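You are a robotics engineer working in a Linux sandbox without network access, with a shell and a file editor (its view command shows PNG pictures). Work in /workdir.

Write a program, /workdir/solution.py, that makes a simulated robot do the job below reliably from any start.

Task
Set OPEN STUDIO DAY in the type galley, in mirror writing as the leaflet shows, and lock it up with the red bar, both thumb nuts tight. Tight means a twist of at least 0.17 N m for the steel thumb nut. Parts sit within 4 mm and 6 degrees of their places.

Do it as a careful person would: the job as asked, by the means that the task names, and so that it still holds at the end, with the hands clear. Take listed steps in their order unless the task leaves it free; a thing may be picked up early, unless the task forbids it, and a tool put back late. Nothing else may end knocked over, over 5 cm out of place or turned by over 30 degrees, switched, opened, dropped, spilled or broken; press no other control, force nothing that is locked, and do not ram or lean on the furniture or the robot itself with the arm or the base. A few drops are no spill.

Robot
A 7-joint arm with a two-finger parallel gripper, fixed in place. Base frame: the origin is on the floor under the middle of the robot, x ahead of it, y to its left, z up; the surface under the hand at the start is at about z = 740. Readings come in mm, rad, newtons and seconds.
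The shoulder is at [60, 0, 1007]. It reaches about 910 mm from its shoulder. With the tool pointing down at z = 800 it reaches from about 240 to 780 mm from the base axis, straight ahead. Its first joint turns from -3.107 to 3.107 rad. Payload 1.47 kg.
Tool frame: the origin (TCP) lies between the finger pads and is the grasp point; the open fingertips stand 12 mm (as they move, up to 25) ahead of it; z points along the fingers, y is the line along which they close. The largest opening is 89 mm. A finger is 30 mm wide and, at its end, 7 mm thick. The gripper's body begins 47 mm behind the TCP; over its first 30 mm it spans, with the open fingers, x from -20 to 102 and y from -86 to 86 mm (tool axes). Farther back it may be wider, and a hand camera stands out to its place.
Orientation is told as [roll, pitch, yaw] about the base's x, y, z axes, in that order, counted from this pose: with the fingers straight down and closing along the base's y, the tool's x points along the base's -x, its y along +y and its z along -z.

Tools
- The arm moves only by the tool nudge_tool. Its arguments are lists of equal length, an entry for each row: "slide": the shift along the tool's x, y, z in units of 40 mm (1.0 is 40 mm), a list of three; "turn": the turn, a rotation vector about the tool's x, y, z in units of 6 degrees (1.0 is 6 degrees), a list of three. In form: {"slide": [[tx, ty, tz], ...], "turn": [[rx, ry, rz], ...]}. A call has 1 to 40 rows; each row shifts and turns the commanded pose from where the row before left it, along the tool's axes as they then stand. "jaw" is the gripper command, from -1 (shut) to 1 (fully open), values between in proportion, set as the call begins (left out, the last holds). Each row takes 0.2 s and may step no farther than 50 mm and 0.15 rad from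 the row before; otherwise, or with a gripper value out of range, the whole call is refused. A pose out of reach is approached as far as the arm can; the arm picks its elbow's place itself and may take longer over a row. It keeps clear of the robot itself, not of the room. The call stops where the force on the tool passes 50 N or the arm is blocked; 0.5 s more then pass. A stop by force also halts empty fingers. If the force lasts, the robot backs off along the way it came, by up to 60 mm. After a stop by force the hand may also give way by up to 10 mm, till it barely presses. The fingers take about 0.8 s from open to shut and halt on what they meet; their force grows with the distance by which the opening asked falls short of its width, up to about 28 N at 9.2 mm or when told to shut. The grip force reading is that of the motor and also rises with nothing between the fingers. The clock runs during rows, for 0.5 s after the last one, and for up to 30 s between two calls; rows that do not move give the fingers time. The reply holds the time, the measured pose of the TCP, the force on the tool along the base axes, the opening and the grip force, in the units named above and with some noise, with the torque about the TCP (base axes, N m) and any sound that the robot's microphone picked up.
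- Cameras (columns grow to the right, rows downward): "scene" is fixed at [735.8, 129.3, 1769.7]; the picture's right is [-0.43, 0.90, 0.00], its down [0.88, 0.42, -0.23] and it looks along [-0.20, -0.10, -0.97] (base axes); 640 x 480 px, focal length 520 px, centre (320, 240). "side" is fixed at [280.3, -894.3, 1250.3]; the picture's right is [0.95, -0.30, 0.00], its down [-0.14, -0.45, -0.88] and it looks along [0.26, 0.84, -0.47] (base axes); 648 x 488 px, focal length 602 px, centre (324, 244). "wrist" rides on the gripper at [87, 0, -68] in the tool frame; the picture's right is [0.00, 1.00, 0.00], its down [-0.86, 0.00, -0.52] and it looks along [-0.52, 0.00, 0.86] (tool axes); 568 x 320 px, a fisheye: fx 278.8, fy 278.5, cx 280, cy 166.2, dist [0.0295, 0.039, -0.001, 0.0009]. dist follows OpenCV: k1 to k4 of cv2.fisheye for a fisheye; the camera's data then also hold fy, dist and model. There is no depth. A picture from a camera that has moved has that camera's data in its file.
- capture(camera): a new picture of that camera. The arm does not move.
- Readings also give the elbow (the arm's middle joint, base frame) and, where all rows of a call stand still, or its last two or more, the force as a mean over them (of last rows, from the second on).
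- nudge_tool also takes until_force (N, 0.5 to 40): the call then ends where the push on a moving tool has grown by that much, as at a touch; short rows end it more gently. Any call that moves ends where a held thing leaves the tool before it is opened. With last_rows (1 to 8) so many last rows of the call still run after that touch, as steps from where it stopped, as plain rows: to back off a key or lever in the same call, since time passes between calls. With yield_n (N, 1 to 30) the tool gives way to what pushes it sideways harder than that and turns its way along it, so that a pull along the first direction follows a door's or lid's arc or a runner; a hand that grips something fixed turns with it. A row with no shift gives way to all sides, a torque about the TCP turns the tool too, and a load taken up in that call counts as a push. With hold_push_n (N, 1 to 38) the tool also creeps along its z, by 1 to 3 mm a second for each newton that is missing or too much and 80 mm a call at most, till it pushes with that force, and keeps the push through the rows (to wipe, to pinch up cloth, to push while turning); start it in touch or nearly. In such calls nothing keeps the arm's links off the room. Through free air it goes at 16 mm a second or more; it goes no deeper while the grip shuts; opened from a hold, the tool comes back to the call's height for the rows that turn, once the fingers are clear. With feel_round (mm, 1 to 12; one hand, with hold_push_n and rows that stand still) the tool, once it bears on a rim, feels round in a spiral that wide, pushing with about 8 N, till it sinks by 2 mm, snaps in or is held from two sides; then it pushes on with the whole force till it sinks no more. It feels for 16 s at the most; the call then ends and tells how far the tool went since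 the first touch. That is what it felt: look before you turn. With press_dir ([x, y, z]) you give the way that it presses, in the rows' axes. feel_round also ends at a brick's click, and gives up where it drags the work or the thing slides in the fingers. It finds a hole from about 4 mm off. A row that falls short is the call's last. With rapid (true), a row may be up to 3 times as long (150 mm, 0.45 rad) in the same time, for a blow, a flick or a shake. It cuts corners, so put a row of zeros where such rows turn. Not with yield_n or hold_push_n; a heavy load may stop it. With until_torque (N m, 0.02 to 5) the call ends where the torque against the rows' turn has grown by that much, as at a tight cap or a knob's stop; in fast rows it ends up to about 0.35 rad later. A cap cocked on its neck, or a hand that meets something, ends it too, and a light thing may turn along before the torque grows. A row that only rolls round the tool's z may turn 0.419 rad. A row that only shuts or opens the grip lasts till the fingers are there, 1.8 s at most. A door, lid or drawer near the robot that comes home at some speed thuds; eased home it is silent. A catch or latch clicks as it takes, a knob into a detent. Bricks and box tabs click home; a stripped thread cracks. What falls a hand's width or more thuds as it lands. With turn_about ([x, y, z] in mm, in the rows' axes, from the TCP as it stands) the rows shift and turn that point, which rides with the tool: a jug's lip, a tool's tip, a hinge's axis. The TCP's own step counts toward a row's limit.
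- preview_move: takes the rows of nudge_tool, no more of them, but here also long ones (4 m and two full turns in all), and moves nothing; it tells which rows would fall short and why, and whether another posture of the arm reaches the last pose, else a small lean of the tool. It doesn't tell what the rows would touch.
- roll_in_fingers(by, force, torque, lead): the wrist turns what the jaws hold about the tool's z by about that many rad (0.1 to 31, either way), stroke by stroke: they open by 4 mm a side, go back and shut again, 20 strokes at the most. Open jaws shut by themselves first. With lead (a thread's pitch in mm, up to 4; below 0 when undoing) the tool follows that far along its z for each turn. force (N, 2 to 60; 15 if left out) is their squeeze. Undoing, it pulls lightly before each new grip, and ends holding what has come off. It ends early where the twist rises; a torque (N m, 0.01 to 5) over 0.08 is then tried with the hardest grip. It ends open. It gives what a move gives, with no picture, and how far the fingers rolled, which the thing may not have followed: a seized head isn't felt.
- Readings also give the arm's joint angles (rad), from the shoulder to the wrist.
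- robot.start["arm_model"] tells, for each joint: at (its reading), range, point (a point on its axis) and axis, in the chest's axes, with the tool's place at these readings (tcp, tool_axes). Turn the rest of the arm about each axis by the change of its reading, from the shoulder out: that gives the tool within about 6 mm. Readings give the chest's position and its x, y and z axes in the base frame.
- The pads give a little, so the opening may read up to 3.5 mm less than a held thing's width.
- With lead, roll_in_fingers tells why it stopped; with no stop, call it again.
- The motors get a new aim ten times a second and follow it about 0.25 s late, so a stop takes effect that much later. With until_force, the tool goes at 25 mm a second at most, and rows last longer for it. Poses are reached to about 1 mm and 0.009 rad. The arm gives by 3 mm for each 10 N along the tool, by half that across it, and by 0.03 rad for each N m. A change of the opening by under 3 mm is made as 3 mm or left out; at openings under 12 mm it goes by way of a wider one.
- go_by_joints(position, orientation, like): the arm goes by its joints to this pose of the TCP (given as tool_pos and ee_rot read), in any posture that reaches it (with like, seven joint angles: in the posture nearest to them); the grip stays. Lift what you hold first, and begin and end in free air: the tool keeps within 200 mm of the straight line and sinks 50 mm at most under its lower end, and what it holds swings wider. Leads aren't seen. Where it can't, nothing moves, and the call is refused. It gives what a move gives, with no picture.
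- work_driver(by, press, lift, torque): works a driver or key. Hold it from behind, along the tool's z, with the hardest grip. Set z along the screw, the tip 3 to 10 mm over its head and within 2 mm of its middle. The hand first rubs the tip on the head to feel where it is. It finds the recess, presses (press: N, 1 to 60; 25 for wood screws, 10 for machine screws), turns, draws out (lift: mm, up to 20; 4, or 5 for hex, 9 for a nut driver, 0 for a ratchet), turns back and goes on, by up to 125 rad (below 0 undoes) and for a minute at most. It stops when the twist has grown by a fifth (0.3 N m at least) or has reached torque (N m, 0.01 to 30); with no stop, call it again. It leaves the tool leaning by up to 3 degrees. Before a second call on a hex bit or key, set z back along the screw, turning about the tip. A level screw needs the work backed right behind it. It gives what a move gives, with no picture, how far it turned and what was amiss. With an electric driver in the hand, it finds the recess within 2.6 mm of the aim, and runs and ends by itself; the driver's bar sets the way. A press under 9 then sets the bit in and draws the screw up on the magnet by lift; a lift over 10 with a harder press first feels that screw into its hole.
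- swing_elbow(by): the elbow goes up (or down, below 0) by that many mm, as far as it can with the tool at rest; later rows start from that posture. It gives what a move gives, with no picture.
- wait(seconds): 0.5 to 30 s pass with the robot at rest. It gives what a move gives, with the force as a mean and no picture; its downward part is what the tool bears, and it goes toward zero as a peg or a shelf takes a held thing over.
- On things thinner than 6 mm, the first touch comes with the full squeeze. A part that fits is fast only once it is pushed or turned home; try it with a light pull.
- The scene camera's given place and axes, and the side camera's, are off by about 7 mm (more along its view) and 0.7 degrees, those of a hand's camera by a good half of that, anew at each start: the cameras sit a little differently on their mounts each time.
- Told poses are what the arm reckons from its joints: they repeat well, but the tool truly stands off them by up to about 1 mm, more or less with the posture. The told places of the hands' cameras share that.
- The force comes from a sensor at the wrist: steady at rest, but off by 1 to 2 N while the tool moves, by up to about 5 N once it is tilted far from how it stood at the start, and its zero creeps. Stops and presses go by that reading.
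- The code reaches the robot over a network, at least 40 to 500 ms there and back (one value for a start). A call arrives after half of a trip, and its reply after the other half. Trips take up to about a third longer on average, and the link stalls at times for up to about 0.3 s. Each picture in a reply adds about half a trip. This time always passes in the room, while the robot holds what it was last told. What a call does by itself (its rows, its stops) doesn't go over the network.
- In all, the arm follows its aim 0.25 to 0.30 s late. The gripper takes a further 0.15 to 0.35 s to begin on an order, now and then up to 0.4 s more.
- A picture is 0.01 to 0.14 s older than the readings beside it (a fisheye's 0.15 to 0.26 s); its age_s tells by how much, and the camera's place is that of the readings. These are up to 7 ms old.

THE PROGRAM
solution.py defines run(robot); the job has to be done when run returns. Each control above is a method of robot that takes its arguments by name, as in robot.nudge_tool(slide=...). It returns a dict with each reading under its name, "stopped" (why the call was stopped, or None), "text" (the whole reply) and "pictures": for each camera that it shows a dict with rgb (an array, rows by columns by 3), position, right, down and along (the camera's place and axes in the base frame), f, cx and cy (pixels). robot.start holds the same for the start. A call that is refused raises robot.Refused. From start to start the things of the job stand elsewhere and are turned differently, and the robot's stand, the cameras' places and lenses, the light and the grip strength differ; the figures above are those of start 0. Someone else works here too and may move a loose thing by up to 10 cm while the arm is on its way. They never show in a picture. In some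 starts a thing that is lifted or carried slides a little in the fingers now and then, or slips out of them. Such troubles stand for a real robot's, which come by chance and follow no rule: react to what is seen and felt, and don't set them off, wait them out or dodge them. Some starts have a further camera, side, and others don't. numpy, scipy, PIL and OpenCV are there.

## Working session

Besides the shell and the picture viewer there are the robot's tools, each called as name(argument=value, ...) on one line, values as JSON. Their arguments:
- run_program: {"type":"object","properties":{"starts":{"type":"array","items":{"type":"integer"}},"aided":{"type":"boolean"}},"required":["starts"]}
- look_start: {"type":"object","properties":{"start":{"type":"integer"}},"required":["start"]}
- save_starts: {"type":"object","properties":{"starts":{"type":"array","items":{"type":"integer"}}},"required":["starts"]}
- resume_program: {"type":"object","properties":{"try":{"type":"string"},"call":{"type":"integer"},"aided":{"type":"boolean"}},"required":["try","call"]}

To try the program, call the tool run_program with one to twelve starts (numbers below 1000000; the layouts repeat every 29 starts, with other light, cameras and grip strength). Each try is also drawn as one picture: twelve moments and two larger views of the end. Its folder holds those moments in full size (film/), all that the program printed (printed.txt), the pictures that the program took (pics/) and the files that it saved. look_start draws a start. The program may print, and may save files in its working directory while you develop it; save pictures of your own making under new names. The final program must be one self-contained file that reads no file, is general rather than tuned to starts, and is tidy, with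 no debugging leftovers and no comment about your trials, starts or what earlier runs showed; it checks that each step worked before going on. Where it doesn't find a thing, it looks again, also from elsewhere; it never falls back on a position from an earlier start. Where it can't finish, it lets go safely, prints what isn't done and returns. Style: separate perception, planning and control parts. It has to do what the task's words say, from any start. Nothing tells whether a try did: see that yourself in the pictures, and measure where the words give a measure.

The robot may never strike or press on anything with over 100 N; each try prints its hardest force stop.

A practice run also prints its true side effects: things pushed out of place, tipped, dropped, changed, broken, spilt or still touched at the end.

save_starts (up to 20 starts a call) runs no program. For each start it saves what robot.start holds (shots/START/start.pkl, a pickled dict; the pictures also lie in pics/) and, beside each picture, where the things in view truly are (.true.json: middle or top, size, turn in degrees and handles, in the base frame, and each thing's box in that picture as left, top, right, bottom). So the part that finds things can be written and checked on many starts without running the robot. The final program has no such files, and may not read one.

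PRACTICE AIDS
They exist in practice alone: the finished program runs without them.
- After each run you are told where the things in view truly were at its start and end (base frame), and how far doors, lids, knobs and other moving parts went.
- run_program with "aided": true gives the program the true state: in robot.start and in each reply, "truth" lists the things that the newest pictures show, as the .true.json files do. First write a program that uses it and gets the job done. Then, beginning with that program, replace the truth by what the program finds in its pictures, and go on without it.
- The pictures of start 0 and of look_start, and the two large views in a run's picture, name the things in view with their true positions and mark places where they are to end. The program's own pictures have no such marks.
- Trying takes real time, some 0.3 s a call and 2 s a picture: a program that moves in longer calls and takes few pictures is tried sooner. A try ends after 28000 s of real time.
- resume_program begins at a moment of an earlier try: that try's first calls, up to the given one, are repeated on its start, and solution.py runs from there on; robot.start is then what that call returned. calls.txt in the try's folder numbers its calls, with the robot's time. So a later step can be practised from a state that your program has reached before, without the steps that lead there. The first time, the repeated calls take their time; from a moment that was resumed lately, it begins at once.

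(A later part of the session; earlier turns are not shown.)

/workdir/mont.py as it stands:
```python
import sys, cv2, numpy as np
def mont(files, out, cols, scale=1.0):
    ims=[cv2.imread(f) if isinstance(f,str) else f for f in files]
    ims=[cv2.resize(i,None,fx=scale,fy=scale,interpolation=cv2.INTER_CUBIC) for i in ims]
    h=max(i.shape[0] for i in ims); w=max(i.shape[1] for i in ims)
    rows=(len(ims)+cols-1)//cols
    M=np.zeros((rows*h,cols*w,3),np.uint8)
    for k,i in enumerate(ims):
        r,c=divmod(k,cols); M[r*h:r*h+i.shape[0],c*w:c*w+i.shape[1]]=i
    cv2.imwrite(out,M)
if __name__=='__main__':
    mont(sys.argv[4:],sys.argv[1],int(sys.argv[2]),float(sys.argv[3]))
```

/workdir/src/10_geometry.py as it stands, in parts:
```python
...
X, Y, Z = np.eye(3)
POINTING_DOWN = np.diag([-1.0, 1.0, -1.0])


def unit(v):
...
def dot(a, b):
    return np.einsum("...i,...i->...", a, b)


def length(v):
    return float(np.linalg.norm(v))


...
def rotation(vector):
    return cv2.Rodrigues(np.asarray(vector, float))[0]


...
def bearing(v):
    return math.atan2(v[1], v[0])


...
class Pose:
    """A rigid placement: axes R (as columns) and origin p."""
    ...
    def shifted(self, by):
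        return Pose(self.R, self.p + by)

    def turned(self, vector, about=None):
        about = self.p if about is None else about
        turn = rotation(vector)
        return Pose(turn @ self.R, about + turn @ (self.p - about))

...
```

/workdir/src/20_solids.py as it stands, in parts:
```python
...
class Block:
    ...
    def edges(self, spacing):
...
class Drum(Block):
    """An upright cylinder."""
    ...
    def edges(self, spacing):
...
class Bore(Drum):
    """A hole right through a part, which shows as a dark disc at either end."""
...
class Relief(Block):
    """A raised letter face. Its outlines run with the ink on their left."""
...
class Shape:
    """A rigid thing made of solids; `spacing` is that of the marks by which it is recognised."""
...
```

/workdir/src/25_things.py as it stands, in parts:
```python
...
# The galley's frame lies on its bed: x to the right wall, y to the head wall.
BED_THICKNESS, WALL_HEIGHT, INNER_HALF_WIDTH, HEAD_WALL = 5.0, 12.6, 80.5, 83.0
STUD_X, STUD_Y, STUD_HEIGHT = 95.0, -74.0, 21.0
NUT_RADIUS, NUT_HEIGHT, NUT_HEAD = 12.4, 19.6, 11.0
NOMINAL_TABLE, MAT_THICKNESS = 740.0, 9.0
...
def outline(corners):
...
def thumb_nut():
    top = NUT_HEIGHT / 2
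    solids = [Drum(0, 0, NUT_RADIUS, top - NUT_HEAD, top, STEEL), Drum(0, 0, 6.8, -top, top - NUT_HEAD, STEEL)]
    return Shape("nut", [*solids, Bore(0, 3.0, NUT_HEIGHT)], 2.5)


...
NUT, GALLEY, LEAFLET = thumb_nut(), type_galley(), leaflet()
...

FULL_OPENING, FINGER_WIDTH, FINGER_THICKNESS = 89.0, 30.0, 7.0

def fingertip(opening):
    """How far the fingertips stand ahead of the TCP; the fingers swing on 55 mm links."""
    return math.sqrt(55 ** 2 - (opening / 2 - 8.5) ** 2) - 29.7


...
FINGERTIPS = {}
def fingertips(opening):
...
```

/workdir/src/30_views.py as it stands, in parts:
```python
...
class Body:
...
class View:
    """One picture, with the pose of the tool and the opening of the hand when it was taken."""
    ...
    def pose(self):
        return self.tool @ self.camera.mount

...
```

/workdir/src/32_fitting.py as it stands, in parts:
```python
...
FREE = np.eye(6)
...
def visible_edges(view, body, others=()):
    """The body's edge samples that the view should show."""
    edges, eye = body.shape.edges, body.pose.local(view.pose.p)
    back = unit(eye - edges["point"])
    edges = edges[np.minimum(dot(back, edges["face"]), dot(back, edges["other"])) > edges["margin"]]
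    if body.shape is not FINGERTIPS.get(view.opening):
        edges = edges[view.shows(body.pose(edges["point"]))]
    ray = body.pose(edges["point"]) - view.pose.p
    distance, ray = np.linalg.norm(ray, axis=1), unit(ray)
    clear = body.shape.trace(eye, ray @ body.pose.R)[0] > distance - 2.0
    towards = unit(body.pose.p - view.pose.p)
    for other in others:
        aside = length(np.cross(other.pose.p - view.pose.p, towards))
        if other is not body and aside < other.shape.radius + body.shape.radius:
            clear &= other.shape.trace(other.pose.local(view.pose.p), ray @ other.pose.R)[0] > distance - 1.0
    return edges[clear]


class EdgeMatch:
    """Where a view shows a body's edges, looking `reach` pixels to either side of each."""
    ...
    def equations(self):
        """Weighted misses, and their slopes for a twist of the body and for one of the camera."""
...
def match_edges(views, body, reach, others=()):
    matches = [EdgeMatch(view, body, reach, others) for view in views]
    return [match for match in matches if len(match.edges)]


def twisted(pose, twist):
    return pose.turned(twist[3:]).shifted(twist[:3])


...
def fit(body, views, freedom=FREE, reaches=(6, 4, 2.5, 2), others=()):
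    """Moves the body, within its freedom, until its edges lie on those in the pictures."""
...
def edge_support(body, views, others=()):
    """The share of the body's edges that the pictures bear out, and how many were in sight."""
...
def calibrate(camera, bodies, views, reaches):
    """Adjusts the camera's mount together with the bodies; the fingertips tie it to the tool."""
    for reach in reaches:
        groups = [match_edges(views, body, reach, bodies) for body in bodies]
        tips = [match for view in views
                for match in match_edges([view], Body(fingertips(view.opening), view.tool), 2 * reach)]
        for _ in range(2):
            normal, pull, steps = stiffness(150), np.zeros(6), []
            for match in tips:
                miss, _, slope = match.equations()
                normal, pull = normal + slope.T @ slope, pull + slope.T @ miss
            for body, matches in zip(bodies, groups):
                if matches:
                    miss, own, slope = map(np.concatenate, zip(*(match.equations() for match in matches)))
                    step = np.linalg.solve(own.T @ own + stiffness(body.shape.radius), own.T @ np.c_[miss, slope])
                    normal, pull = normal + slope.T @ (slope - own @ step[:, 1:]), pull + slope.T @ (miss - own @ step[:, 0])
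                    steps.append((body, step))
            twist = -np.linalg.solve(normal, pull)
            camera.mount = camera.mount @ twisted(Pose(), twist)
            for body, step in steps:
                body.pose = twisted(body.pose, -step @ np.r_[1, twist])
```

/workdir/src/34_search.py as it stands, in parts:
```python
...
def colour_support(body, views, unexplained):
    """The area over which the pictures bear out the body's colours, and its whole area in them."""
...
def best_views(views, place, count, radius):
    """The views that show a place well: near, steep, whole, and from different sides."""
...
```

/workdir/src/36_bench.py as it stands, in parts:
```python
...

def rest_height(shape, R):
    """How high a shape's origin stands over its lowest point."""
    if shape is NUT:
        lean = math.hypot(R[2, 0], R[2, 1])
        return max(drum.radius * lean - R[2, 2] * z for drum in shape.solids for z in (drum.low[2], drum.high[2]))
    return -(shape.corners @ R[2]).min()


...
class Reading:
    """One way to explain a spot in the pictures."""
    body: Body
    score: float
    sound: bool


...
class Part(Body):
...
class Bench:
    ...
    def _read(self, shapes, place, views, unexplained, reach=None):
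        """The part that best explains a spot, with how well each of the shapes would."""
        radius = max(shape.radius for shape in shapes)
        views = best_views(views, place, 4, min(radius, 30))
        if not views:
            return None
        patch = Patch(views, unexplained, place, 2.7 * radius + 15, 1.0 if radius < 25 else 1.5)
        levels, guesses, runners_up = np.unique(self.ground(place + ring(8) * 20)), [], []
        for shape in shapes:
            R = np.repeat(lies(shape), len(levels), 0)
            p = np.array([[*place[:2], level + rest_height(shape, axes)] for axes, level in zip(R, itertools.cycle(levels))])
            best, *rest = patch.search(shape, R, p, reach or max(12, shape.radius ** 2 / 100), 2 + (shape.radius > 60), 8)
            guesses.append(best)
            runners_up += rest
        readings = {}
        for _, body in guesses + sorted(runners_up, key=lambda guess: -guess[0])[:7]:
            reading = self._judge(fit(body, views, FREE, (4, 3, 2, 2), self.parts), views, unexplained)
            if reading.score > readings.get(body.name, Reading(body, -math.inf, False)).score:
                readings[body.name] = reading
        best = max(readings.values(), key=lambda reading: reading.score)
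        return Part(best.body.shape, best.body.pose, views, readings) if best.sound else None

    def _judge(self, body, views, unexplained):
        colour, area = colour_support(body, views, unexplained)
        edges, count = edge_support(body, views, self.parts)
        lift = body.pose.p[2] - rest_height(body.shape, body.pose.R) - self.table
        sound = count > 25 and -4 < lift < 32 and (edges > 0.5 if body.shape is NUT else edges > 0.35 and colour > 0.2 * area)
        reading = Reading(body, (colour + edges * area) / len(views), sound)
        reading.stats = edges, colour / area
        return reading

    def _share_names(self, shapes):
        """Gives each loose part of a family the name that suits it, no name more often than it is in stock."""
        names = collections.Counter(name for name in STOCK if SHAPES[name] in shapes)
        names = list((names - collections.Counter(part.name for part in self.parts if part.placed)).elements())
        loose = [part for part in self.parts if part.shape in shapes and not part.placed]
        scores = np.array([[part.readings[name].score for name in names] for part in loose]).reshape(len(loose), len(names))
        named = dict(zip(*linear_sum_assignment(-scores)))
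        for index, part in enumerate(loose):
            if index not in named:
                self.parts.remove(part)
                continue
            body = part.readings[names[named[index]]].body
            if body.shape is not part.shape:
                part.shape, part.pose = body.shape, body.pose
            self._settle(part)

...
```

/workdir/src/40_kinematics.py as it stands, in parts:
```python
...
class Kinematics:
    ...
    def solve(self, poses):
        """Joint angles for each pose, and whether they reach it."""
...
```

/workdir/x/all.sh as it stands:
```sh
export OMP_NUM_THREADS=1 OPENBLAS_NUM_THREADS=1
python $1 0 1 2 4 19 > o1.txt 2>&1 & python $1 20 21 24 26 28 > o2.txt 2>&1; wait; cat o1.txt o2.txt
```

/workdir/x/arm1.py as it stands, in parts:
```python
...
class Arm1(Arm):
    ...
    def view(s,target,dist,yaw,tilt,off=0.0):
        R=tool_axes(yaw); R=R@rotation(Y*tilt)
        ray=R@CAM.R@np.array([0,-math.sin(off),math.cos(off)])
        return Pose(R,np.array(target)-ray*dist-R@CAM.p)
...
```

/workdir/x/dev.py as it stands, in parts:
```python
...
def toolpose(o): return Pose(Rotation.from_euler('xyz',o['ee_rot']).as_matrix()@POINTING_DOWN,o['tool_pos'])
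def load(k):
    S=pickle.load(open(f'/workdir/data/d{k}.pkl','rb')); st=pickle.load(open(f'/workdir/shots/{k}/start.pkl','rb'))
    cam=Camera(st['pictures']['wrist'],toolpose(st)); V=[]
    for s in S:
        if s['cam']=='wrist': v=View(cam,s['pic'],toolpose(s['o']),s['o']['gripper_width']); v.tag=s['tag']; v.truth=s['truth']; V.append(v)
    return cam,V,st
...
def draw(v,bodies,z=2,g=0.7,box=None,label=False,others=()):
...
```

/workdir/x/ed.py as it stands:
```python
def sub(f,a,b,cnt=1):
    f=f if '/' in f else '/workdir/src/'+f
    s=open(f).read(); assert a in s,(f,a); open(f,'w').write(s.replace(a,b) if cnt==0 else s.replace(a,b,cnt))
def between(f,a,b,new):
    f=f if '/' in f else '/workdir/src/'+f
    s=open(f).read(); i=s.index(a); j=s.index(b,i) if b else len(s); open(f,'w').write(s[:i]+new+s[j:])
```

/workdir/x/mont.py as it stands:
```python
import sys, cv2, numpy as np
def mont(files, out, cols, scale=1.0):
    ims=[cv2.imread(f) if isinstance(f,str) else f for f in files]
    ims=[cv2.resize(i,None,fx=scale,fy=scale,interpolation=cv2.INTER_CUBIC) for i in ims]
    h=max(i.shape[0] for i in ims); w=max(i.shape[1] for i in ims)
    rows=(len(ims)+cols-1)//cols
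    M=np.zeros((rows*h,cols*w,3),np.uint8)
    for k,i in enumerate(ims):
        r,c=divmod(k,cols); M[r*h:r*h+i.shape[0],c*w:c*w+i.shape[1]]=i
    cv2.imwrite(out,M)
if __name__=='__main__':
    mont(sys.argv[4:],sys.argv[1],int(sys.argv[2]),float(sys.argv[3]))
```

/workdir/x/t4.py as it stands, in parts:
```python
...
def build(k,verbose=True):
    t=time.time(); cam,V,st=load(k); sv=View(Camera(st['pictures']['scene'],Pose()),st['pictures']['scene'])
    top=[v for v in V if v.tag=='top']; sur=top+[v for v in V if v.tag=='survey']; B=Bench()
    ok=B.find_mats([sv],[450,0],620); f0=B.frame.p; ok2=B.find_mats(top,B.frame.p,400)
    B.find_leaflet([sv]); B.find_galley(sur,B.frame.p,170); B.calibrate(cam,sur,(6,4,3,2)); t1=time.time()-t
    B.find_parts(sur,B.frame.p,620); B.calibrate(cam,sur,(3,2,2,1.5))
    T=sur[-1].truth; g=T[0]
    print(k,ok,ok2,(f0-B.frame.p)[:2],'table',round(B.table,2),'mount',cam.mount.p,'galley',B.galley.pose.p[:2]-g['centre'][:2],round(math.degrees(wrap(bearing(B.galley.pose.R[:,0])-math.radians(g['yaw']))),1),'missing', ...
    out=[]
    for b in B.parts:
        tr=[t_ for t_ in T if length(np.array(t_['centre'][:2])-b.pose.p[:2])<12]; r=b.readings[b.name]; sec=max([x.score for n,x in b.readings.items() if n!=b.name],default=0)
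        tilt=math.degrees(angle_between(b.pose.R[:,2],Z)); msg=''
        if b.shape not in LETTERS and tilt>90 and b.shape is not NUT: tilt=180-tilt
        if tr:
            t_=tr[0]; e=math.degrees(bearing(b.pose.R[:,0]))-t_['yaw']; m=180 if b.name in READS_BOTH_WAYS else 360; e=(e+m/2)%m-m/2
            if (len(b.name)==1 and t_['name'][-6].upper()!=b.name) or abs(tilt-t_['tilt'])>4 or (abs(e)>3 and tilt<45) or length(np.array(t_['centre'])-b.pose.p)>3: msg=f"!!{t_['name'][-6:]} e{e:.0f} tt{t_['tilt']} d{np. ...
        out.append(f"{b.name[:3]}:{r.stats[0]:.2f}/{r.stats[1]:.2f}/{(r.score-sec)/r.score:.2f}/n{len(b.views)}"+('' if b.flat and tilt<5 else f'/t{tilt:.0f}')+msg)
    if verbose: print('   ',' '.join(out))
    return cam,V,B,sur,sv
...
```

```bash
cd /workdir/x && cat > f3.py <<'E'
from dev import *
cam,V,st=load(0)
L,R_,p_=pickle.load(open('f2.pkl','rb')); cam.mount=Pose(R_,p_)
P=dict(nq=42.,wq=63.1,ql=40.,qh=15.6,rl=157.9,rw=12.5,rh=15.6,bl=213.8,bw=20.,bh=13.7,bx=95.,br=3.45,nr=12.4,nh=19.6,nhead=11.,nb=6.8,nbore=3.,
 ihw=80.5,ohw=92.2,hw=83.,ho=94.4,wh=12.8,we=-62.,px=110.,py=94.1,sx=95.,sy=-74.,sr=2.3,sh=21.,lh=23.,ll=40.,rd=3.)
for n,w in LETTER_WIDTHS.items(): P['w'+n]=w
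def build(P):
    g=lambda *k:[P[i] for i in k]; o={}
    def up(n,s,m,sp=4.,extra=()): return Shape(n,[Block([-s[0]/2,-s[1]/2,0],[s[0]/2,s[1]/2,s[2]],m),*extra],sp)
    o['narrow quad']=up('q',g('nq','ql','qh'),BROWN); o['wide quad']=up('q',g('wq','ql','qh'),BROWN); o['reglet']=up('q',g('rl','rw','rh'),BROWN)
    def bore(x,r,h):
        b=Bore(x,r,h); b.low[2]+=h/2; b.high[2]+=h/2; return b
    o['red bar']=up('b',g('bl','bw','bh'),RED,5.,[bore(s*P['bx'],P['br'],P['bh']) for s in(1,-1)])
    o['nut']=Shape('nut',[Drum(0,0,P['nr'],P['nh']-P['nhead'],P['nh'],STEEL),Drum(0,0,P['nb'],0,P['nh']-P['nhead'],STEEL),bore(0,P['nbore'],P['nh'])],2.5)
    s=[Block([-P['ohw'],P['hw'],5],[P['ohw'],P['ho'],5+P['wh']],BRASS),Block([-P['px'],-P['py'],0],[P['px'],P['py'],5])]
    for side in(1,-1): s+=[Block([side*P['ihw'],P['we'],5],[side*P['ohw'],P['hw'],5+P['wh']],BRASS),Drum(side*P['sx'],P['sy'],P['sr'],5,5+P['sh'])]
    o['galley']=Shape('g',s,6.)
    for n in GLYPHS:
        h=np.array([P['w'+n]/2,P['ll']/2,0]); o[n]=Shape(n,[Block(-h,h+Z*(P['lh']-P['rd']),WOOD),Relief([outline(l) for l in GLYPHS[n]],P['lh']-P['rd'],P['lh'])])
    for sh in o.values():
        e=sh.edges; 
    return o
items=[[n,Pose(rotation(Z*bearing(R[:,0])),np.r_[p[:2],740.5 if n in('galley','narrow quad') else 749.5])] for n,R,p in L if n!='T' and p[0]<900]
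for it in items:
    if it[0]=='narrow quad': it[1]=it[1].turned(Z*math.pi/2).shifted([-1,0,0])
    if it[0]=='nut': it[1]=it[1].shifted([-1,-.5,0])
items.append(['nut',Pose(None,[628,-457,749.5])])
use=[v for v in V if v.tag not in('top89','jaw','top')]
keys=list(P); K=len(keys); NI=len(items)
for reach in (5,4,3,2.5,2,2,1.5,1.5,1.5):
    sh=build(P); D={}
    for k in keys:
        Q=dict(P); Q[k]+=1e-3; s2=build(Q); D[k]={n:(s2[n].edges['point']-sh[n].edges['point'])/1e-3 for n in sh if len(s2[n].edges)==len(sh[n].edges)}
    for n in sh: sh[n].edges['margin']+=np.arange(len(sh[n].edges))*1e-9
    n=K+7+3*NI; H=np.zeros((n,n)); g=np.zeros(n); bodies=[Body(sh[a],b) for a,b in items]
    for ii,b in enumerate(bodies):
        nm=items[ii][0]
        for m in match_edges([v for v in use if length(v.pose.p-b.pose.p)<300],b,reach,bodies):
            miss,own,sl=m.equations(); J=np.zeros((len(miss),n)); mg=m.edges['margin']; idx=np.rint((mg-np.round(mg,3))*1e9).astype(int)
            for ki,k in enumerate(keys):
                if nm in D[k]: J[:,ki]=dot(D[k][nm][idx]@b.pose.R.T,own[:,:3])
            J[:,K:K+6]=sl; J[:,K+6]=own[:,2]; J[:,K+7+3*ii:K+10+3*ii]=own[:,[0,1,5]]
            H+=J.T@J; g+=J.T@miss
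    H+=np.eye(n)*0.05; d=-np.linalg.solve(H,g)
    for ki,k in enumerate(keys): P[k]+=d[ki]
    cam.mount=cam.mount@twisted(Pose(),d[K:K+6])
    for ii,it in enumerate(items): t=d[K+7+3*ii:K+10+3*ii]; it[1]=it[1].turned(Z*t[2]).shifted([t[0],t[1],d[K+6]])
    print(reach,cam.mount.p,items[0][1].p)
sd=np.sqrt(np.diag(np.linalg.inv(H)))
print(' '.join(f'{k}={P[k]:.2f}({sd[i]:.2f})' for i,k in enumerate(keys)))
pickle.dump(([(a,b.R,b.p) for a,b in items],cam.mount.R,cam.mount.p),open('f3.pkl','wb'))
sh=build(P); bodies=[Body(sh[a],b) for a,b in items]
N=[v for v in V if v.tag=='nutL']; b=[b for b in bodies if b.name=='nut'][0]
NN=[v for v in V if v.tag=='wood letter n sort']; bn=[b for b in bodies if b.name=='N'][0]
mont([draw(v,[b],z=5,box=(b.pose.p+9*Z,38)) for v in N]+[draw(v,[bn],z=4,box=(bn.pose.p+15*Z,47)) for v in NN],'../v/a.png',3,1)
E
python f3.py
```

```text
5 [ 84.97  -1.94 -66.74] [ 469.93 -359.72  749.73]
4 [ 84.98  -1.94 -66.71] [ 469.93 -359.72  749.75]
3 [ 84.98  -1.95 -66.71] [ 469.93 -359.72  749.77]
2.5 [ 84.98  -1.95 -66.7 ] [ 469.93 -359.72  749.78]
2 [ 84.98  -1.95 -66.7 ] [ 469.93 -359.72  749.78]
2 [ 84.98  -1.95 -66.69] [ 469.93 -359.73  749.77]
1.5 [ 84.98  -1.95 -66.68] [ 469.93 -359.73  749.76]
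1.5 [ 84.98  -1.95 -66.67] [ 469.93 -359.73  749.76]
1.5 [ 84.98  -1.95 -66.66] [ 469.93 -359.73  749.76]
nq=42.00(4.47) wq=63.08(0.08) ql=39.41(0.06) qh=14.82(0.06) rl=157.68(0.09) rw=12.31(0.03) rh=14.89(0.04) bl=213.55(0.15) bw=19.98(0.05) bh=13.17(0.05) bx=94.98(0.06) br=3.45(0.04) nr=12.35(0.02) nh=19.27(0.05) nhead=10.78(0.11) nb=7.42(0.11) nbore=2.97(0.03) ihw=80.61(0.03) ohw=92.04(0.03) hw=83.12(0.07) ho=94.52(0.07) wh=12.67(0.05) we=-61.91(0.10) px=109.79(0.03) py=94.05(0.05) sx=95.03(0.07) sy=-74.06(0.09) sr=2.26(0.05) sh=20.87(0.13) lh=22.56(0.04) ll=39.75(0.02) rd=2.67(0.03) wO=31.75(0.05) wP=26.69(0.10) wE=23.82(0.08) wN=32.73(0.10) wS=27.88(0.07) wT=25.70(4.47) wU=28.85(0.06) wD=29.75(4.47) wI=14.04(0.07) wA=33.78(0.06) wY=30.81(0.09)
```

View /workdir/v/a.png

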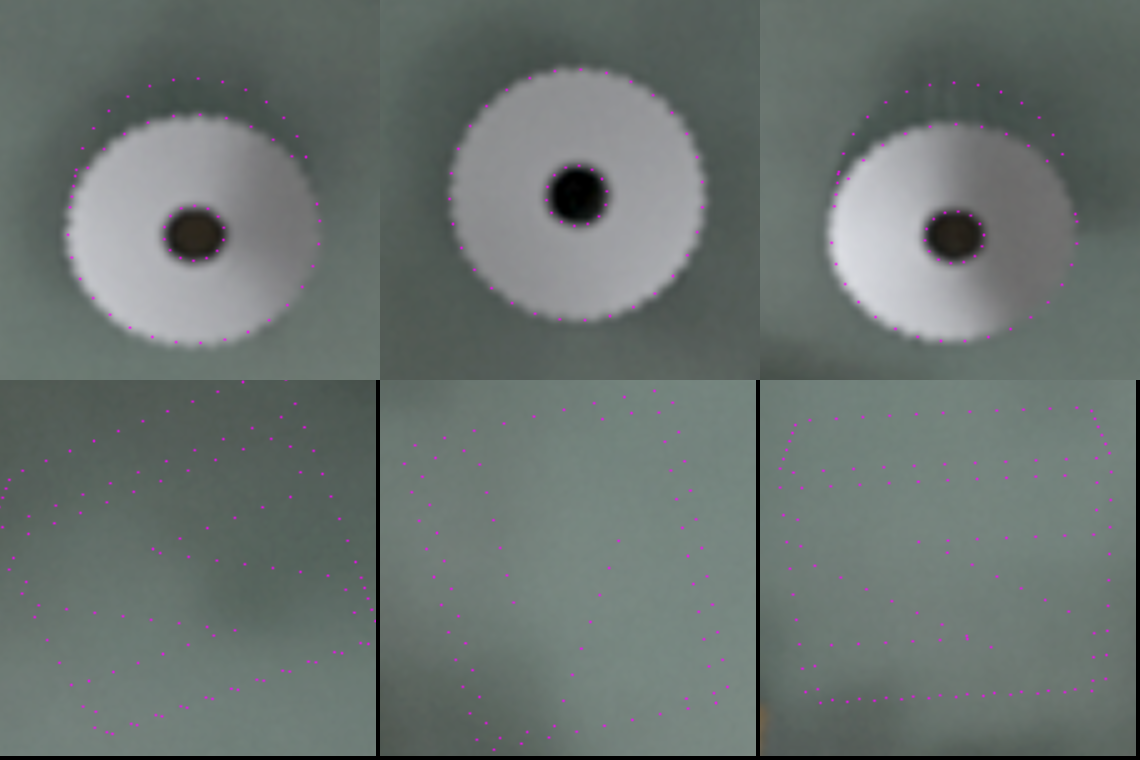

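```bash
cd /workdir/x && cat > f4.py <<'E'
from dev import *
cam,V,st=load(0)
L,R_,p_=pickle.load(open('f3.pkl','rb')); cam.mount=Pose(R_,p_)
def build(P,w):
    tip=fingertip(w)+P['dz']; s=[]
    for side in(1,-1):
        s.append(Block([-P['a1'],side*(w/2+P['in']+P['dy']*side),tip-38],[P['a1'],side*(w/2+P['o1']+P['dy']*side),tip],DARK))
    for side in(1,-1):
        s.append(Block([-P['a2'],side*(w/2+3),tip-50],[P['a2'],side*(w/2+P['o2']+P['dy']*side),tip-P['f2']],DARK))
    sh=Shape('f',s,1.5); e=sh.edges
    sh.edges=e[(e['margin']==0)&(e['point'][:,2]>tip-28)&(e['point'][:,0]>8)&(abs(e['point'][:,1])>w/2+2.5)]
    return sh
def go(views,keys,P):
  for reach in (5,3,2,2):
    H=np.eye(len(keys))*0.01; g=np.zeros(len(keys))
    for v in views:
        sh=build(P,v.opening); D=[(build({**P,k:P[k]+1e-3},v.opening).edges['point']-sh.edges['point'])/1e-3 for k in keys]
        sh.edges['margin']+=np.arange(len(sh.edges))*1e-9
        FINGERTIPS[v.opening]=sh
        m=EdgeMatch(v,Body(sh,v.tool),reach); miss,own,_=m.equations(); idx=np.rint(m.edges['margin']*1e9).astype(int)
        J=np.stack([dot(d[idx]@v.tool.R.T,own[:,:3]) for d in D],1); H+=J.T@J; g+=J.T@miss
    for k,d in zip(keys,-np.linalg.solve(H,g)): P[k]+=d
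  return P
P0={'dz':0,'a1':14.5,'in':0.,'o1':6.4,'a2':11.,'o2':12.5,'f2':15.,'dy':0.}
sur=[v for v in V if v.tag in('survey','galley')]
f=lambda P:' '.join(f'{k}={x:.2f}' for k,x in P.items())
P=go(sur,['a1','o1','o2','f2','dy'],dict(P0)); print('shut',f(P))
for v in V:
    if v.tag in('jaw','top89'): print(v.opening,f(go([v],['dz','o1','o2','f2','dy'],dict(P))))
S=pickle.load(open('../runs/011_start0/e4.pkl','rb'))
for s in S:
    v=View(cam,s['pic'],toolpose(s['o']),s['o']['gripper_width']); print(s['tag'],v.opening,f(go([v],['dz','o1','o2','f2','dy'],dict(P))))
E
python f4.py
```

```text
shut dz=0.00 a1=13.30 in=0.00 o1=6.20 a2=11.00 o2=12.39 f2=15.53 dy=0.12
88.7 dz=0.26 a1=13.30 in=0.00 o1=4.01 a2=11.00 o2=11.66 f2=14.75 dy=0.17
88.7 dz=0.28 a1=13.30 in=0.00 o1=3.99 a2=11.00 o2=11.47 f2=15.06 dy=0.12
59.6 dz=0.22 a1=13.30 in=0.00 o1=8.34 a2=11.00 o2=12.17 f2=15.10 dy=0.10
39.6 dz=0.21 a1=13.30 in=0.00 o1=7.94 a2=11.00 o2=12.52 f2=15.47 dy=0.08
19.6 dz=0.32 a1=13.30 in=0.00 o1=7.56 a2=11.00 o2=12.93 f2=15.70 dy=0.10
pre 34.4 dz=0.35 a1=13.30 in=0.00 o1=7.86 a2=11.00 o2=12.58 f2=15.58 dy=0.10
grip 0.0 dz=0.03 a1=13.30 in=0.00 o1=6.27 a2=11.00 o2=12.47 f2=15.55 dy=0.11
held 0.0 dz=0.01 a1=13.30 in=0.00 o1=6.25 a2=11.00 o2=12.44 f2=15.47 dy=0.15
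over 0.0 dz=-0.00 a1=13.30 in=0.00 o1=6.23 a2=11.00 o2=12.38 f2=15.49 dy=0.14
bardown 0.0 dz=0.17 a1=13.30 in=0.00 o1=6.28 a2=11.00 o2=12.43 f2=15.67 dy=0.10
pre 38.9 dz=0.28 a1=13.30 in=0.00 o1=7.94 a2=11.00 o2=12.53 f2=15.55 dy=0.11
grip 24.8 dz=0.21 a1=13.30 in=0.00 o1=7.23 a2=11.00 o2=12.42 f2=15.51 dy=0.12
held 24.8 dz=0.31 a1=13.30 in=0.00 o1=7.20 a2=11.00 o2=12.37 f2=15.59 dy=0.11
over 24.8 dz=0.32 a1=13.30 in=0.00 o1=7.12 a2=11.00 o2=12.32 f2=15.62 dy=0.08
nutdown 24.8 dz=0.31 a1=13.30 in=0.00 o1=7.05 a2=11.00 o2=12.26 f2=15.61 dy=0.08
rolled 37.6 dz=0.25 a1=13.30 in=0.00 o1=7.86 a2=11.00 o2=12.51 f2=15.57 dy=0.08
rolled 37.6 dz=0.28 a1=13.30 in=0.00 o1=7.82 a2=11.00 o2=12.49 f2=15.60 dy=0.08
rolled 36.7 dz=0.45 a1=13.30 in=0.00 o1=7.85 a2=11.00 o2=12.55 f2=15.76 dy=0.11
push 0.0 dz=0.16 a1=13.30 in=0.00 o1=6.10 a2=11.00 o2=12.39 f2=15.72 dy=0.02
push 0.0 dz=0.04 a1=13.30 in=0.00 o1=6.10 a2=11.00 o2=12.40 f2=15.57 dy=0.02
push 0.0 dz=0.17 a1=13.30 in=0.00 o1=6.11 a2=11.00 o2=12.40 f2=15.75 dy=0.02
```

```bash
cd /workdir/x && cat >> f4.py <<'E'
print('joint')
op=[v for v in V if v.tag in('jaw','top89')]+[View(cam,s['pic'],toolpose(s['o']),s['o']['gripper_width']) for s in S if s['tag'] in('pre','rolled')]
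P=dict(P); P.update(a1=15.5,dz=-2.5,o1=7,a2=9.5,f2=11,o2=13)
P=go(op[1:4]+op[5:],['a1','dz','o1','a2','o2','f2','dy'],P); print(f(P))
P=go(op,['a1','dz','o1','a2','o2','f2','dy'],P); print(f(P))
print('shut',f(go(sur,['dz','o1','o2','f2','dy'],dict(P))))
ims=[]
for v in (op[0],op[1],op[2],sur[3]):
    sh=build(P,v.opening); FINGERTIPS[v.opening]=sh
    ims.append(draw(v,[Body(sh,v.tool)],z=3,g=0.5)[150*3:320*3,120*3:440*3])
mont(ims,'../v/a.png',2,0.7)
E
python f4.py | tail -4
```

```text
joint
dz=-3.36 a1=16.20 in=0.00 o1=6.81 a2=8.03 o2=13.80 f2=8.83 dy=0.09
dz=-3.49 a1=16.32 in=0.00 o1=6.78 a2=8.10 o2=13.79 f2=8.77 dy=0.08
shut dz=-3.88 a1=16.32 in=0.00 o1=5.95 a2=8.10 o2=12.89 f2=8.68 dy=0.10
```

View /workdir/v/a.png

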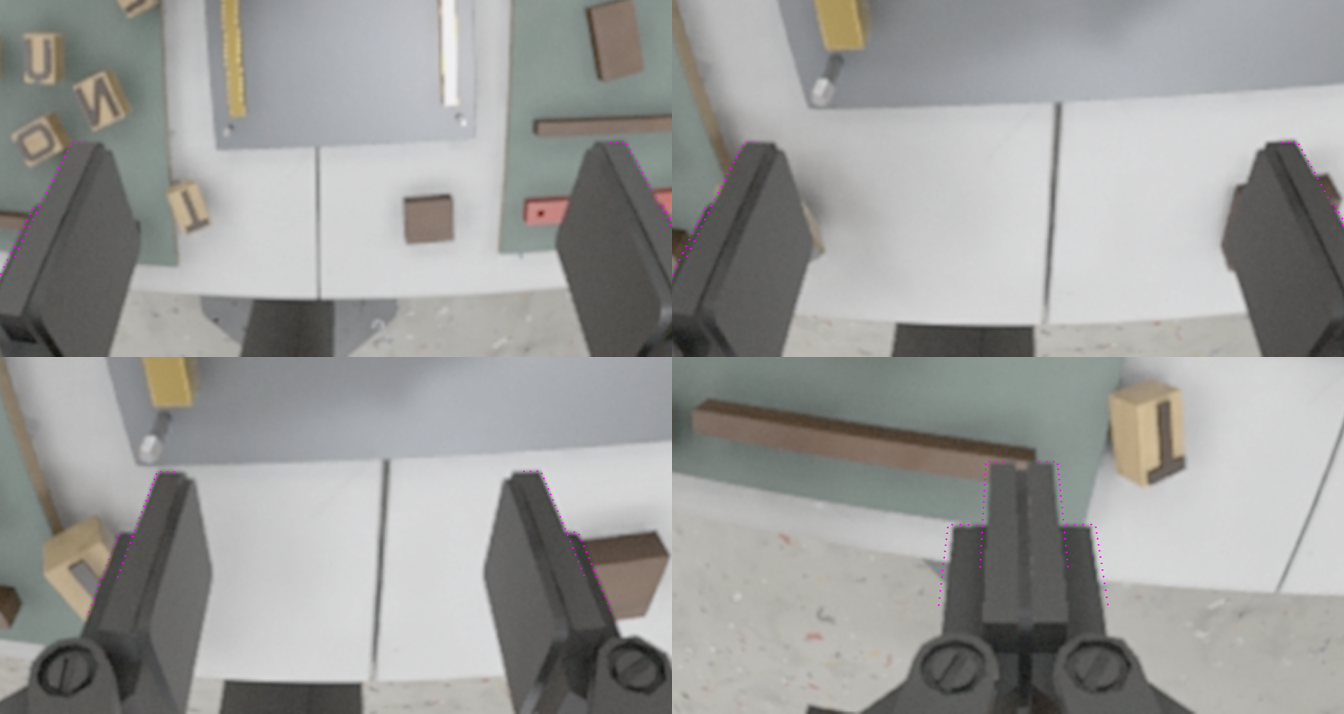

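```bash
cd /workdir && grep -v servo runs/011_start0/printed.txt | cut -c1-260 | head -40; grep -n "until\|touch" runs/00[4-8]_start0/printed.txt | cut -c1-200 | head -20; sed -n 1,40p x/e1.py | cut -c1-220
```

```text
go 3.2 [469.9, -300.6, 950.4] [0.001, 0.002, -1.571] F [-0.1 -0.1 -0.1] T [0.01, -0.01, 0.0] w 88.7 0.2 
down 14.4 [467.8, -360.3, 778.9] [0.001, 0.0, -1.571] F [ 0.2  0.1 -0.2] T [-0.01, 0.02, 0.0] w 34.4 0.0 
shut 16.0 [467.8, -360.3, 779.0] [-0.005, -0.004, -1.57] F [ 0.34 -0.12 -0.14] T [0.02, 0.06, 0.0] w 0.0 19.8 
up 18.3 [468.2, -360.2, 824.2] [-0.005, -0.004, -1.57] F [-0.11  0.15  0.11] T [-0.02, 0.0, -0.01] w 0.0 20.3 
bar down 28.5 [548.2, -96.9, 772.3] [-0.002, -0.003, -1.522] F [ 0.2  0.2 -0.2] T [-0.02, 0.03, -0.01] w 0.0 20.1 
[ -0.07 -74.31  -2.98]
down 46.0 [611.7, 281.5, 786.8] [-0.002, 0.005, 3.136] F [ 0.3 -0.1 -0.4] T [0.01, 0.03, 0.0] w 38.9 0.1 
shut 47.6 [611.6, 281.6, 787.0] [-0.002, 0.005, 3.136] F [ 0.31 -0.01 -0.17] T [0.0, 0.06, 0.0] w 24.8 27.3 
up 49.9 [612.4, 281.9, 831.9] [-0.002, 0.005, 3.136] F [ 0.18 -0.19 -0.49] T [0.01, 0.02, -0.01] w 24.8 27.7 
nut down 59.9 [543.0, -2.3, 803.9] [-0.007, -0.003, -3.135] F [0.1 0.1 0.2] T [-0.02, 0.0, 0.0] w 24.8 27.7 stopped in row 5: the force on the tool changed by
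[-94.81 -74.86  21.45]
clock: 124.5
tool_pos: [545.2, -2.2, 801.9]
ee_rot: [0.002, -0.013, -0.185]
force: [0.3, 0.1, -0.3]
mean force: [0.22, 0.05, -0.2]
wrist_torque: [-0.01, 0.04, 0.0]
gripper_width: 37.6
grip_force: 0.0
joint angles: [0.641, 0.374, -0.654, 2.176, 0.36, 0.682, 3.065]
elbow: [195.9, 62.1, 1265.1]
chest position: [0.1, -0.0, 1007.0]
chest axes: [[1.0, 0.0, 0.0], [0.0, 1.0, 0.0], [0.0, 0.0, 1.0]]
fingers rolled: 19.024
strokes: 7
dict_keys(['stopped', 'clock', 'tool_pos', 'ee_rot', 'force', 'mean force', 'wrist_torque', 'gripper_width', 'grip_force', 'joint angles', 'elbow', 'chest position', 'chest axes', 'fingers rolled', 'strokes'])
[-94.81 -72.66  19.45]
clock: 187.6
tool_pos: [544.5, -2.2, 800.0]
ee_rot: [0.001, -0.005, -0.202]
force: [0.6, 0.3, -0.1]
mean force: [0.54, 0.26, -0.11]
wrist_torque: [-0.05, 0.08, 0.0]
gripper_width: 37.6
grip_force: 0.1
joint angles: [0.641, 0.382, -0.654, 2.173, 0.365, 0.688, 3.079]
elbow: [198.0, 62.9, 1262.8]
chest position: [0.1, -0.0, 1007.0]
chest axes: [[1.0, 0.0, 0.0], [0.0, 1.0, 0.0], [0.0, 0.0, 1.0]]
fingers rolled: 15.708
runs/006_start0/printed.txt:41:touch 51.0 [450.5, -59.5, 752.2] [-0.003, -0.002, 3.136] F [0.5, 0.2, 0.0] T [-0.04, 0.05, 0.0] w 88.7 0.1 stopped in row 25: the force on the tool changed by as much as
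runs/006_start0/printed.txt:44:touch 62.1 [450.1, -60.0, 758.6] [0.002, -0.002, -3.138] F [0.2, 0.1, 0.3] T [0.02, 0.04, 0.01] w 70.0 0.1 stopped in row 18: the force on the tool changed by as much as
runs/006_start0/printed.txt:47:touch 71.3 [450.2, -60.4, 762.8] [0.002, -0.002, -3.138] F [0.2, 0.0, 0.0] T [-0.01, 0.02, 0.0] w 50.0 0.0 stopped in row 14: the force on the tool changed by as much as
runs/006_start0/printed.txt:50:touch 80.2 [450.3, -60.1, 764.0] [0.003, 0.001, -3.138] F [0.4, -0.3, 0.1] T [0.04, 0.04, 0.0] w 40.0 0.1 stopped in row 13: the force on the tool changed by as much as 
runs/006_start0/printed.txt:53:touch 89.9 [450.1, -60.2, 764.9] [-0.003, 0.0, -3.14] F [0.4, 0.2, 0.3] T [-0.04, 0.07, 0.0] w 30.1 0.0 stopped in row 13: the force on the tool changed by as much as wa
runs/006_start0/printed.txt:56:touch 98.6 [450.8, -60.4, 765.1] [0.0, -0.007, -3.14] F [-0.3, 0.3, 0.5] T [-0.04, -0.03, 0.0] w 20.0 0.1 stopped in row 12: the force on the tool changed by as much as 
runs/006_start0/printed.txt:59:touch 107.4 [449.9, -60.5, 765.4] [0.0, 0.002, -3.14] F [0.2, 0.0, 0.7] T [0.0, 0.04, 0.0] w 12.1 0.1 stopped in row 12: the force on the tool changed by as much as was 
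runs/006_start0/printed.txt:62:touch 116.3 [450.5, -59.8, 764.5] [0.0, -0.005, 3.138] F [0.3, 0.2, 0.2] T [-0.02, 0.04, -0.01] w 0.0 22.8 stopped in row 13: the force on the tool changed by as much as
def run(robot):
    a=A(robot)
    a.joints([450,-60,950],R0,[0,-0.2,0,1.9,0,1.4,-3.0]); a.show(); print(a.o['joint angles'])
    a.joints([450,-60,950],Rz(np.pi)@R0,[0,-0.2,0,1.9,0,1.4,0]); a.show(); print(a.o['joint angles'])
    a.to([450,-60,820]); a.show('to')
    for i in range(3): a.nud([[0,0,0]]); a.show('zero')
    for i in range(6): a.nud([[0.3,0,0]]); a.show('x.3')
    for i in range(6): a.nud([[-0.3,0,0]]); a.show('x-.3')
    for i in range(6): a.nud([[0,0.3,0]]); a.show('y.3')
    for i in range(6): a.nud([[0,-0.3,0]]); a.show('y-.3')
    for i in range(4): a.nud([[0,0,0]],[[0,0,0.003]]); a.show('rz')
    for i in range(3): a.to([450,-60,820],Rz(np.pi)@R0); a.show('fix')
    for w in (89,70,50,40,30,20,12,0):
        a.jaw(w); a.show('jaw'); a.cap(tag=f'jaw{w}')
        a.to([450,-60,775],Rz(np.pi)@R0); 
        a.to([450,-60,745],step=1,until_force=3); a.show('touch')
        a.nud([[0,0,0]]*3); a.show('  rest')
        if w in (89,40,0): a.cap('side',tag=f'jaw{w}'); a.cap(tag=f'touch{w}')
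        a.to([450,-60,800],Rz(np.pi)@R0)
    print(a.o['text'])
    a.save('e1.pkl')
```

```bash
cd /workdir/x && python - <<'E'
from ed import *
between('25_things.py','FULL_OPENING, FINGER_WIDTH',None,'''FULL_OPENING = 89.0


def fingertip(opening):
    """How far the fingertips stand ahead of the TCP; the fingers swing on 55 mm links."""
    return math.sqrt(55 ** 2 - (opening / 2 - 8.5) ** 2) - 29.7


def finger_blocks(opening, profile, spread=0.0):
    """Mirrored blocks from rows of half width, reach outward, and front and back behind the tip."""
    tip, inner = fingertip(opening), opening / 2
    return [Block([-across, side * inner, tip - back], [across, side * (inner + spread + out), tip - front], DARK)
            for across, out, front, back in profile for side in (1, -1)]


def fingers(opening):
    """The fingers as the hand's camera sees them."""
    profile = [(16.3, 6.8, 3.5, 38), (14, 4, 1, 38), (8.1, 13.8, 12.3, 50), (19, 16, 42, 100), (19, 32, 54, 100)]
    return Shape("fingers", finger_blocks(opening, profile))


def finger_marks(opening):
    """The fingertips' outer edges, by which the camera is tied to the tool."""
    marks = Shape("finger marks", finger_blocks(opening, [(16.3, 6.8, 3.5, 38)]), spacing=1.2)
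    x, y, z = marks.edges["point"].T
    outer = (x > 16) & (np.abs(y) > opening / 2 + 2.5) & (z > fingertip(opening) - 22)
    marks.edges = marks.edges[outer & (marks.edges["margin"] == 0)]
    return marks


def hand(opening=0.0, spread=0.0):
    """The room that the hand takes while each finger moves between an opening and `spread` farther out."""
    profile = [(15, 7.2, 0, 20), (15, 14, 12.5, 46), (22, 28, 42, 80), (22, 46, 52, 80)]
    housing = [Block([-23, -48, -80], [43, 48, -44]), Block([-45, -58, -230], [45, 58, -74]),
               Block([-68, -28, -138], [-35, 28, -77]), Block([40, -25, -98], [107, 25, -44])]
    return Shape("hand", finger_blocks(opening, profile, spread) + housing)


''')
sub('25_things.py','12.4, 19.6, 11.0','12.4, 19.6, 10.8')
sub('25_things.py','Drum(0, 0, 6.8,','Drum(0, 0, 7.4,')
sub('25_things.py','5.0, 12.6, 80.5','5.0, 12.8, 80.5')
sub('32_fitting.py','if body.shape is not FINGERTIPS.get(view.opening):','if body.name != "finger marks":')
sub('32_fitting.py','fingertips(view.opening)','finger_marks(view.opening)')
sub('36_bench.py','''def rest_height(''','''def likely_twins(body, shape):
    """Poses in which a shape fills about the same box as a body does."""
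    turns = [turn for turn in QUARTER_TURNS if np.abs(np.abs(turn) @ shape.size - body.shape.size).max() < 6]
    return [Body(shape, body.pose @ Pose(turn)) for turn in turns]


def rest_height(''')
sub('10_geometry.py','''POINTING_DOWN = np.diag([-1.0, 1.0, -1.0])
''','''POINTING_DOWN = np.diag([-1.0, 1.0, -1.0])
QUARTER_TURNS = np.rint(Rotation.create_group("O").as_matrix())
''')
between('36_bench.py','''        readings = {}
        for _, body in guesses''','''    def _share_names''','''        readings = {}

        def weigh(bodies):
            for body in bodies:
                reading = self._judge(fit(body, views, FREE, (4, 3, 2, 2), self.parts), views, unexplained)
                if body.name not in readings or reading.score > readings[body.name].score:
                    readings[body.name] = reading
            return max(readings.values(), key=lambda reading: reading.score)

        best = weigh(body for _, body in guesses + sorted(runners_up, key=lambda guess: -guess[0])[:7])
        if best.edges > 0.25:
            twins = [twin for shape in shapes for twin in likely_twins(best.body, shape)]
            best = weigh(sorted(twins, key=lambda twin: -colour_support(twin, views[:2], unexplained)[0])[:8])
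        return Part(best.body.shape, best.body.pose, views, readings) if best.sound else None

    def _judge(self, body, views, unexplained):
        colour, area = colour_support(body, views, unexplained)
        edges, count = edge_support(body, views, self.parts)
        lift = body.pose.p[2] - rest_height(body.shape, body.pose.R) - self.table
        enough = edges > 0.5 if body.shape is NUT else edges > 0.35 and colour > 0.2 * area
        return Reading(body, (colour + edges * area) / len(views), edges, enough and count > 25 and -4 < lift < 32)

''')
sub('36_bench.py','''    score: float
''','''    score: float
    edges: float
''')
sub('36_bench.py','''        if not views:
            return None
        patch''','''        if len(views) < 2:
            return None
        patch''')
sub('/workdir/x/dev.py',"s['o']['gripper_width']); v.tag","s['o']['gripper_width'] or -1.8); v.tag")
sub('/workdir/x/t4.py',"{r.stats[0]:.2f}/{r.stats[1]:.2f}/","{r.edges:.2f}/")
sub('/workdir/x/t4.py',"top=[v for v in V if v.tag=='top']; sur=top+[v for v in V if v.tag=='survey']","top=[v for v in V if v.tag=='top89']; sur=top+[v for v in V if v.tag=='survey']")
E
time bash all.sh t4.py
```

```text
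0 True True [-15.3    3.77] table 739.98 mount [ 84.87  -2.08 -66.39] galley [-1.04 -0.04] -0.3 missing {} t 2 41
    red:0.87/1.00/n4 wid:0.79/0.49/n4 nar:0.49/0.44/n4!!g quad e90 tt0 d[2.77 0.01 0.27] reg:0.85/0.87/n4 reg:0.80/0.78/n4 Y:0.76/0.03/n4 T:0.67/0.05/n4/t27 U:0.75/0.15/n4 S:0.76/0.28/n4 A:0.77/0.27/n4 D:0.71/0.11/n4 O:0.75/0.17/n4 E:0.68/0.25/n4 P:0.70/0.33/n4 O:0.72/0.16/n4 D:0.73/0.08/n3 N:0.67/0.36/n4 I:0.74/0.63/n4 nut:0.75/1.00/n4 nut:0.76/1.00/n4
1 True True [-0.62 23.03] table 739.14 mount [ 85.22   3.41 -66.15] galley [0.88 0.25] -0.3 missing {} t 2 39
    red:0.91/1.00/n4 wid:0.75/0.36/n4 nar:0.87/0.69/n4 reg:0.75/0.82/n4 reg:0.80/0.89/n4 N:0.64/0.25/n4/t18 Y:0.79/0.17/n4 O:0.72/0.12/n4/t16 D:0.73/0.10/n3 U:0.72/0.15/n4/t32 A:0.78/0.31/n3 S:0.79/0.26/n3 P:0.78/0.41/n4 O:0.78/0.16/n4 I:0.73/0.64/n3 D:0.75/0.14/n4 E:0.79/0.24/n4 T:0.79/0.26/n4 nut:0.79/1.00/n4/t2 nut:0.83/1.00/n4
2 True True [22.   -2.89] table 739.93 mount [ 83.78  -5.2  -66.28] galley [-0.34 -0.77] 0.3 missing {'nut': 1} t 2 59
    red:0.87/1.00/n4 wid:0.78/0.30/n4 nar:0.64/0.73/n4 reg:0.83/0.87/n4 reg:0.83/0.89/n4 A:0.74/0.10/n3 Y:0.78/0.14/n4 T:0.72/0.11/n4/t17 O:0.66/0.13/n4 U:0.72/0.18/n4 S:0.81/0.28/n3 O:0.72/0.10/n4 P:0.77/0.35/n4 N:0.63/0.29/n4 D:0.73/0.13/n3 D:0.62/0.07/n4 E:0.71/0.38/n4 I:0.75/0.33/n3/t180!!i sort e0 tt0 d[0.12 0.27 0.57] nut:0.73/1.00/n4
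4 True True [ -2.68 -16.05] table 740.69 mount [ 87.46  -1.88 -67.88] galley [-0.3   0.71] 0.0 missing {} t 2 42
    red:0.95/1.00/n4 wid:0.86/0.44/n4 nar:0.79/0.50/n4 reg:0.86/0.78/n4 reg:0.81/0.88/n4/t6 Y:0.77/0.08/n3/t21 P:0.72/0.26/n3/t25 S:0.79/0.25/n3 T:0.78/0.20/n4 O:0.73/0.10/n4 U:0.69/0.20/n4 E:0.80/0.24/n4 O:0.80/0.17/n4 A:0.83/0.24/n4 D:0.76/0.10/n4 D:0.76/0.13/n4 I:0.76/0.67/n3 N:0.73/0.34/n4 nut:0.70/1.00/n4/t90 nut:0.87/1.00/n4
19 True True [-12.24  -7.74] table 740.03 mount [ 89.65   0.63 -67.71] galley [-1.15 -0.18] -0.2 missing {} t 2 43
    red:0.93/1.00/n4 wid:0.86/0.39/n4 nar:0.52/0.38/n4 reg:0.66/0.86/n4/t90 reg:0.84/0.76/n4 U:0.65/0.10/n4/t23 A:0.81/0.10/n4 T:0.73/0.20/n4 S:0.81/0.31/n4 Y:0.82/0.21/n4 O:0.70/0.12/n4 O:0.79/0.20/n4 N:0.68/0.37/n4 E:0.74/0.34/n4 D:0.72/0.11/n3 D:0.72/0.11/n4 P:0.77/0.34/n4 I:0.64/0.54/n4 nut:0.82/1.00/n3 nut:0.85/1.00/n4
20 True True [-17.05   0.25] table 740.53 mount [ 87.59  -1.39 -69.95] galley [-0.59  0.46] 0.3 missing {} t 2 44
    red:0.89/1.00/n4 wid:0.86/0.41/n4 nar:0.80/0.67/n4 reg:0.82/0.86/n4 reg:0.94/0.79/n4 I:0.76/0.22/n4/t90 T:0.76/0.21/n4 N:0.65/0.26/n4/t17 P:0.76/0.26/n4 Y:0.84/0.19/n4 S:0.75/0.24/n3 U:0.75/0.20/n4 D:0.72/0.09/n4 O:0.74/0.20/n4 A:0.79/0.30/n4 D:0.77/0.11/n3 O:0.82/0.17/n4 E:0.77/0.33/n4 nut:0.67/1.00/n4/t65 nut:0.80/1.00/n4
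21 True True [-17.76  -5.02] table 740.44 mount [ 83.94   2.3  -66.81] galley [-0.21  0.36] 0.3 missing {} t 2 40
    red:0.83/1.00/n4 wid:0.86/0.39/n4 nar:0.85/0.27/n4 reg:0.86/0.82/n4/t9 reg:0.82/0.75/n4 D:0.77/-0.01/n4/t90 T:0.79/0.12/n4 Y:0.81/0.18/n4 O:0.76/0.11/n4 U:0.73/0.21/n4 A:0.77/0.30/n3 D:0.70/0.10/n3 O:0.74/0.15/n4 S:0.76/0.24/n3 N:0.72/0.37/n4 P:0.73/0.31/n3 E:0.75/0.27/n4 I:0.75/0.63/n3 nut:0.78/1.00/n3 nut:0.87/1.00/n4
24 True True [ 1.07 21.86] table 740.4 mount [ 86.22   1.79 -69.97] galley [-1.21  0.51] 0.1 missing {} t 2 45
    red:0.91/1.00/n4 wid:0.86/0.39/n4 nar:0.78/0.29/n4 reg:0.64/0.86/n4/t90 reg:0.77/0.71/n4 T:0.68/0.21/n4 S:0.72/0.23/n3 U:0.66/0.17/n4 A:0.62/0.18/n4 P:0.80/0.37/n4 D:0.64/0.08/n3 O:0.74/0.17/n4 O:0.66/0.12/n4 Y:0.76/0.17/n4 D:0.76/0.11/n4 N:0.61/0.32/n4 E:0.69/0.32/n4 I:0.65/0.36/n4 nut:0.62/1.00/n3/t87 nut:0.74/1.00/n3
26 True True [ -3.87 -11.94] table 740.09 mount [ 85.7   -0.39 -64.31] galley [-1.52  0.66] 0.1 missing {} t 2 40
    red:0.89/1.00/n4 wid:0.85/0.42/n4 nar:0.84/0.72/n4 reg:0.77/0.87/n4/t1 reg:0.77/0.72/n4 E:0.82/0.05/n4/t90 T:0.81/0.20/n4 A:0.83/0.35/n4 Y:0.83/0.18/n4 U:0.74/0.17/n4 O:0.79/0.12/n4 O:0.78/0.14/n4/t22 P:0.80/0.40/n4 S:0.78/0.30/n4 D:0.80/0.11/n3 D:0.78/0.12/n4 N:0.67/0.39/n4 I:0.66/0.31/n3 nut:0.88/1.00/n4 nut:0.81/1.00/n4
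28 True True [-5.61 11.04] table 740.57 mount [ 82.08  -2.92 -65.71] galley [-0.22 -0.06] -0.2 missing {} t 2 43
    red:0.89/1.00/n4 wid:0.90/0.41/n4 nar:0.81/0.30/n4 reg:0.88/0.79/n4 reg:0.87/0.70/n4 S:0.64/0.07/n3/t24 T:0.73/0.19/n4 P:0.78/0.31/n3 D:0.77/0.08/n3 Y:0.85/0.16/n4 O:0.75/0.16/n4/t17 O:0.75/0.12/n4 N:0.68/0.29/n4 U:0.78/0.17/n4 I:0.79/0.38/n4 A:0.78/0.23/n4 D:0.75/0.11/n4/t0 E:0.78/0.31/n4 nut:0.70/1.00/n4/t180 nut:0.85/1.00/n4
real	3m45.864s
user	7m12.861s
sys	0m1.315s
```

```bash
cd /workdir/x && cat > f5.py <<'E'
from dev import *
ims=[]
def get(k):
    cam,V,st=load(k); L,R_,p_=pickle.load(open(f'c{k}.pkl','rb')); cam.mount=Pose(R_,p_)
    return [v for v in V if v.tag in('survey','top89')],[Body(SHAPES[n],Pose(R,p)) for n,R,p in L if n in SHAPES]
for k,n in ((0,'narrow quad'),(19,'narrow quad'),(2,'I'),(21,'N')):
    V,B=get(k); b=[b for b in B if b.name==n][0]
    for v in best_views(V,b.pose.p,3,30): ims.append(draw(v,[b],z=4,box=(b.pose.p,36),g=0.6))
V,B=get(2)
mont(ims,'../v/a.png',6,0.8)
cam,VV,st=load(2)
mont([draw(v,B,z=1,label=True) for v in V[1:7]],'../v/b.png',3,0.8)
E
python f5.py
```

```text
(no output)
```

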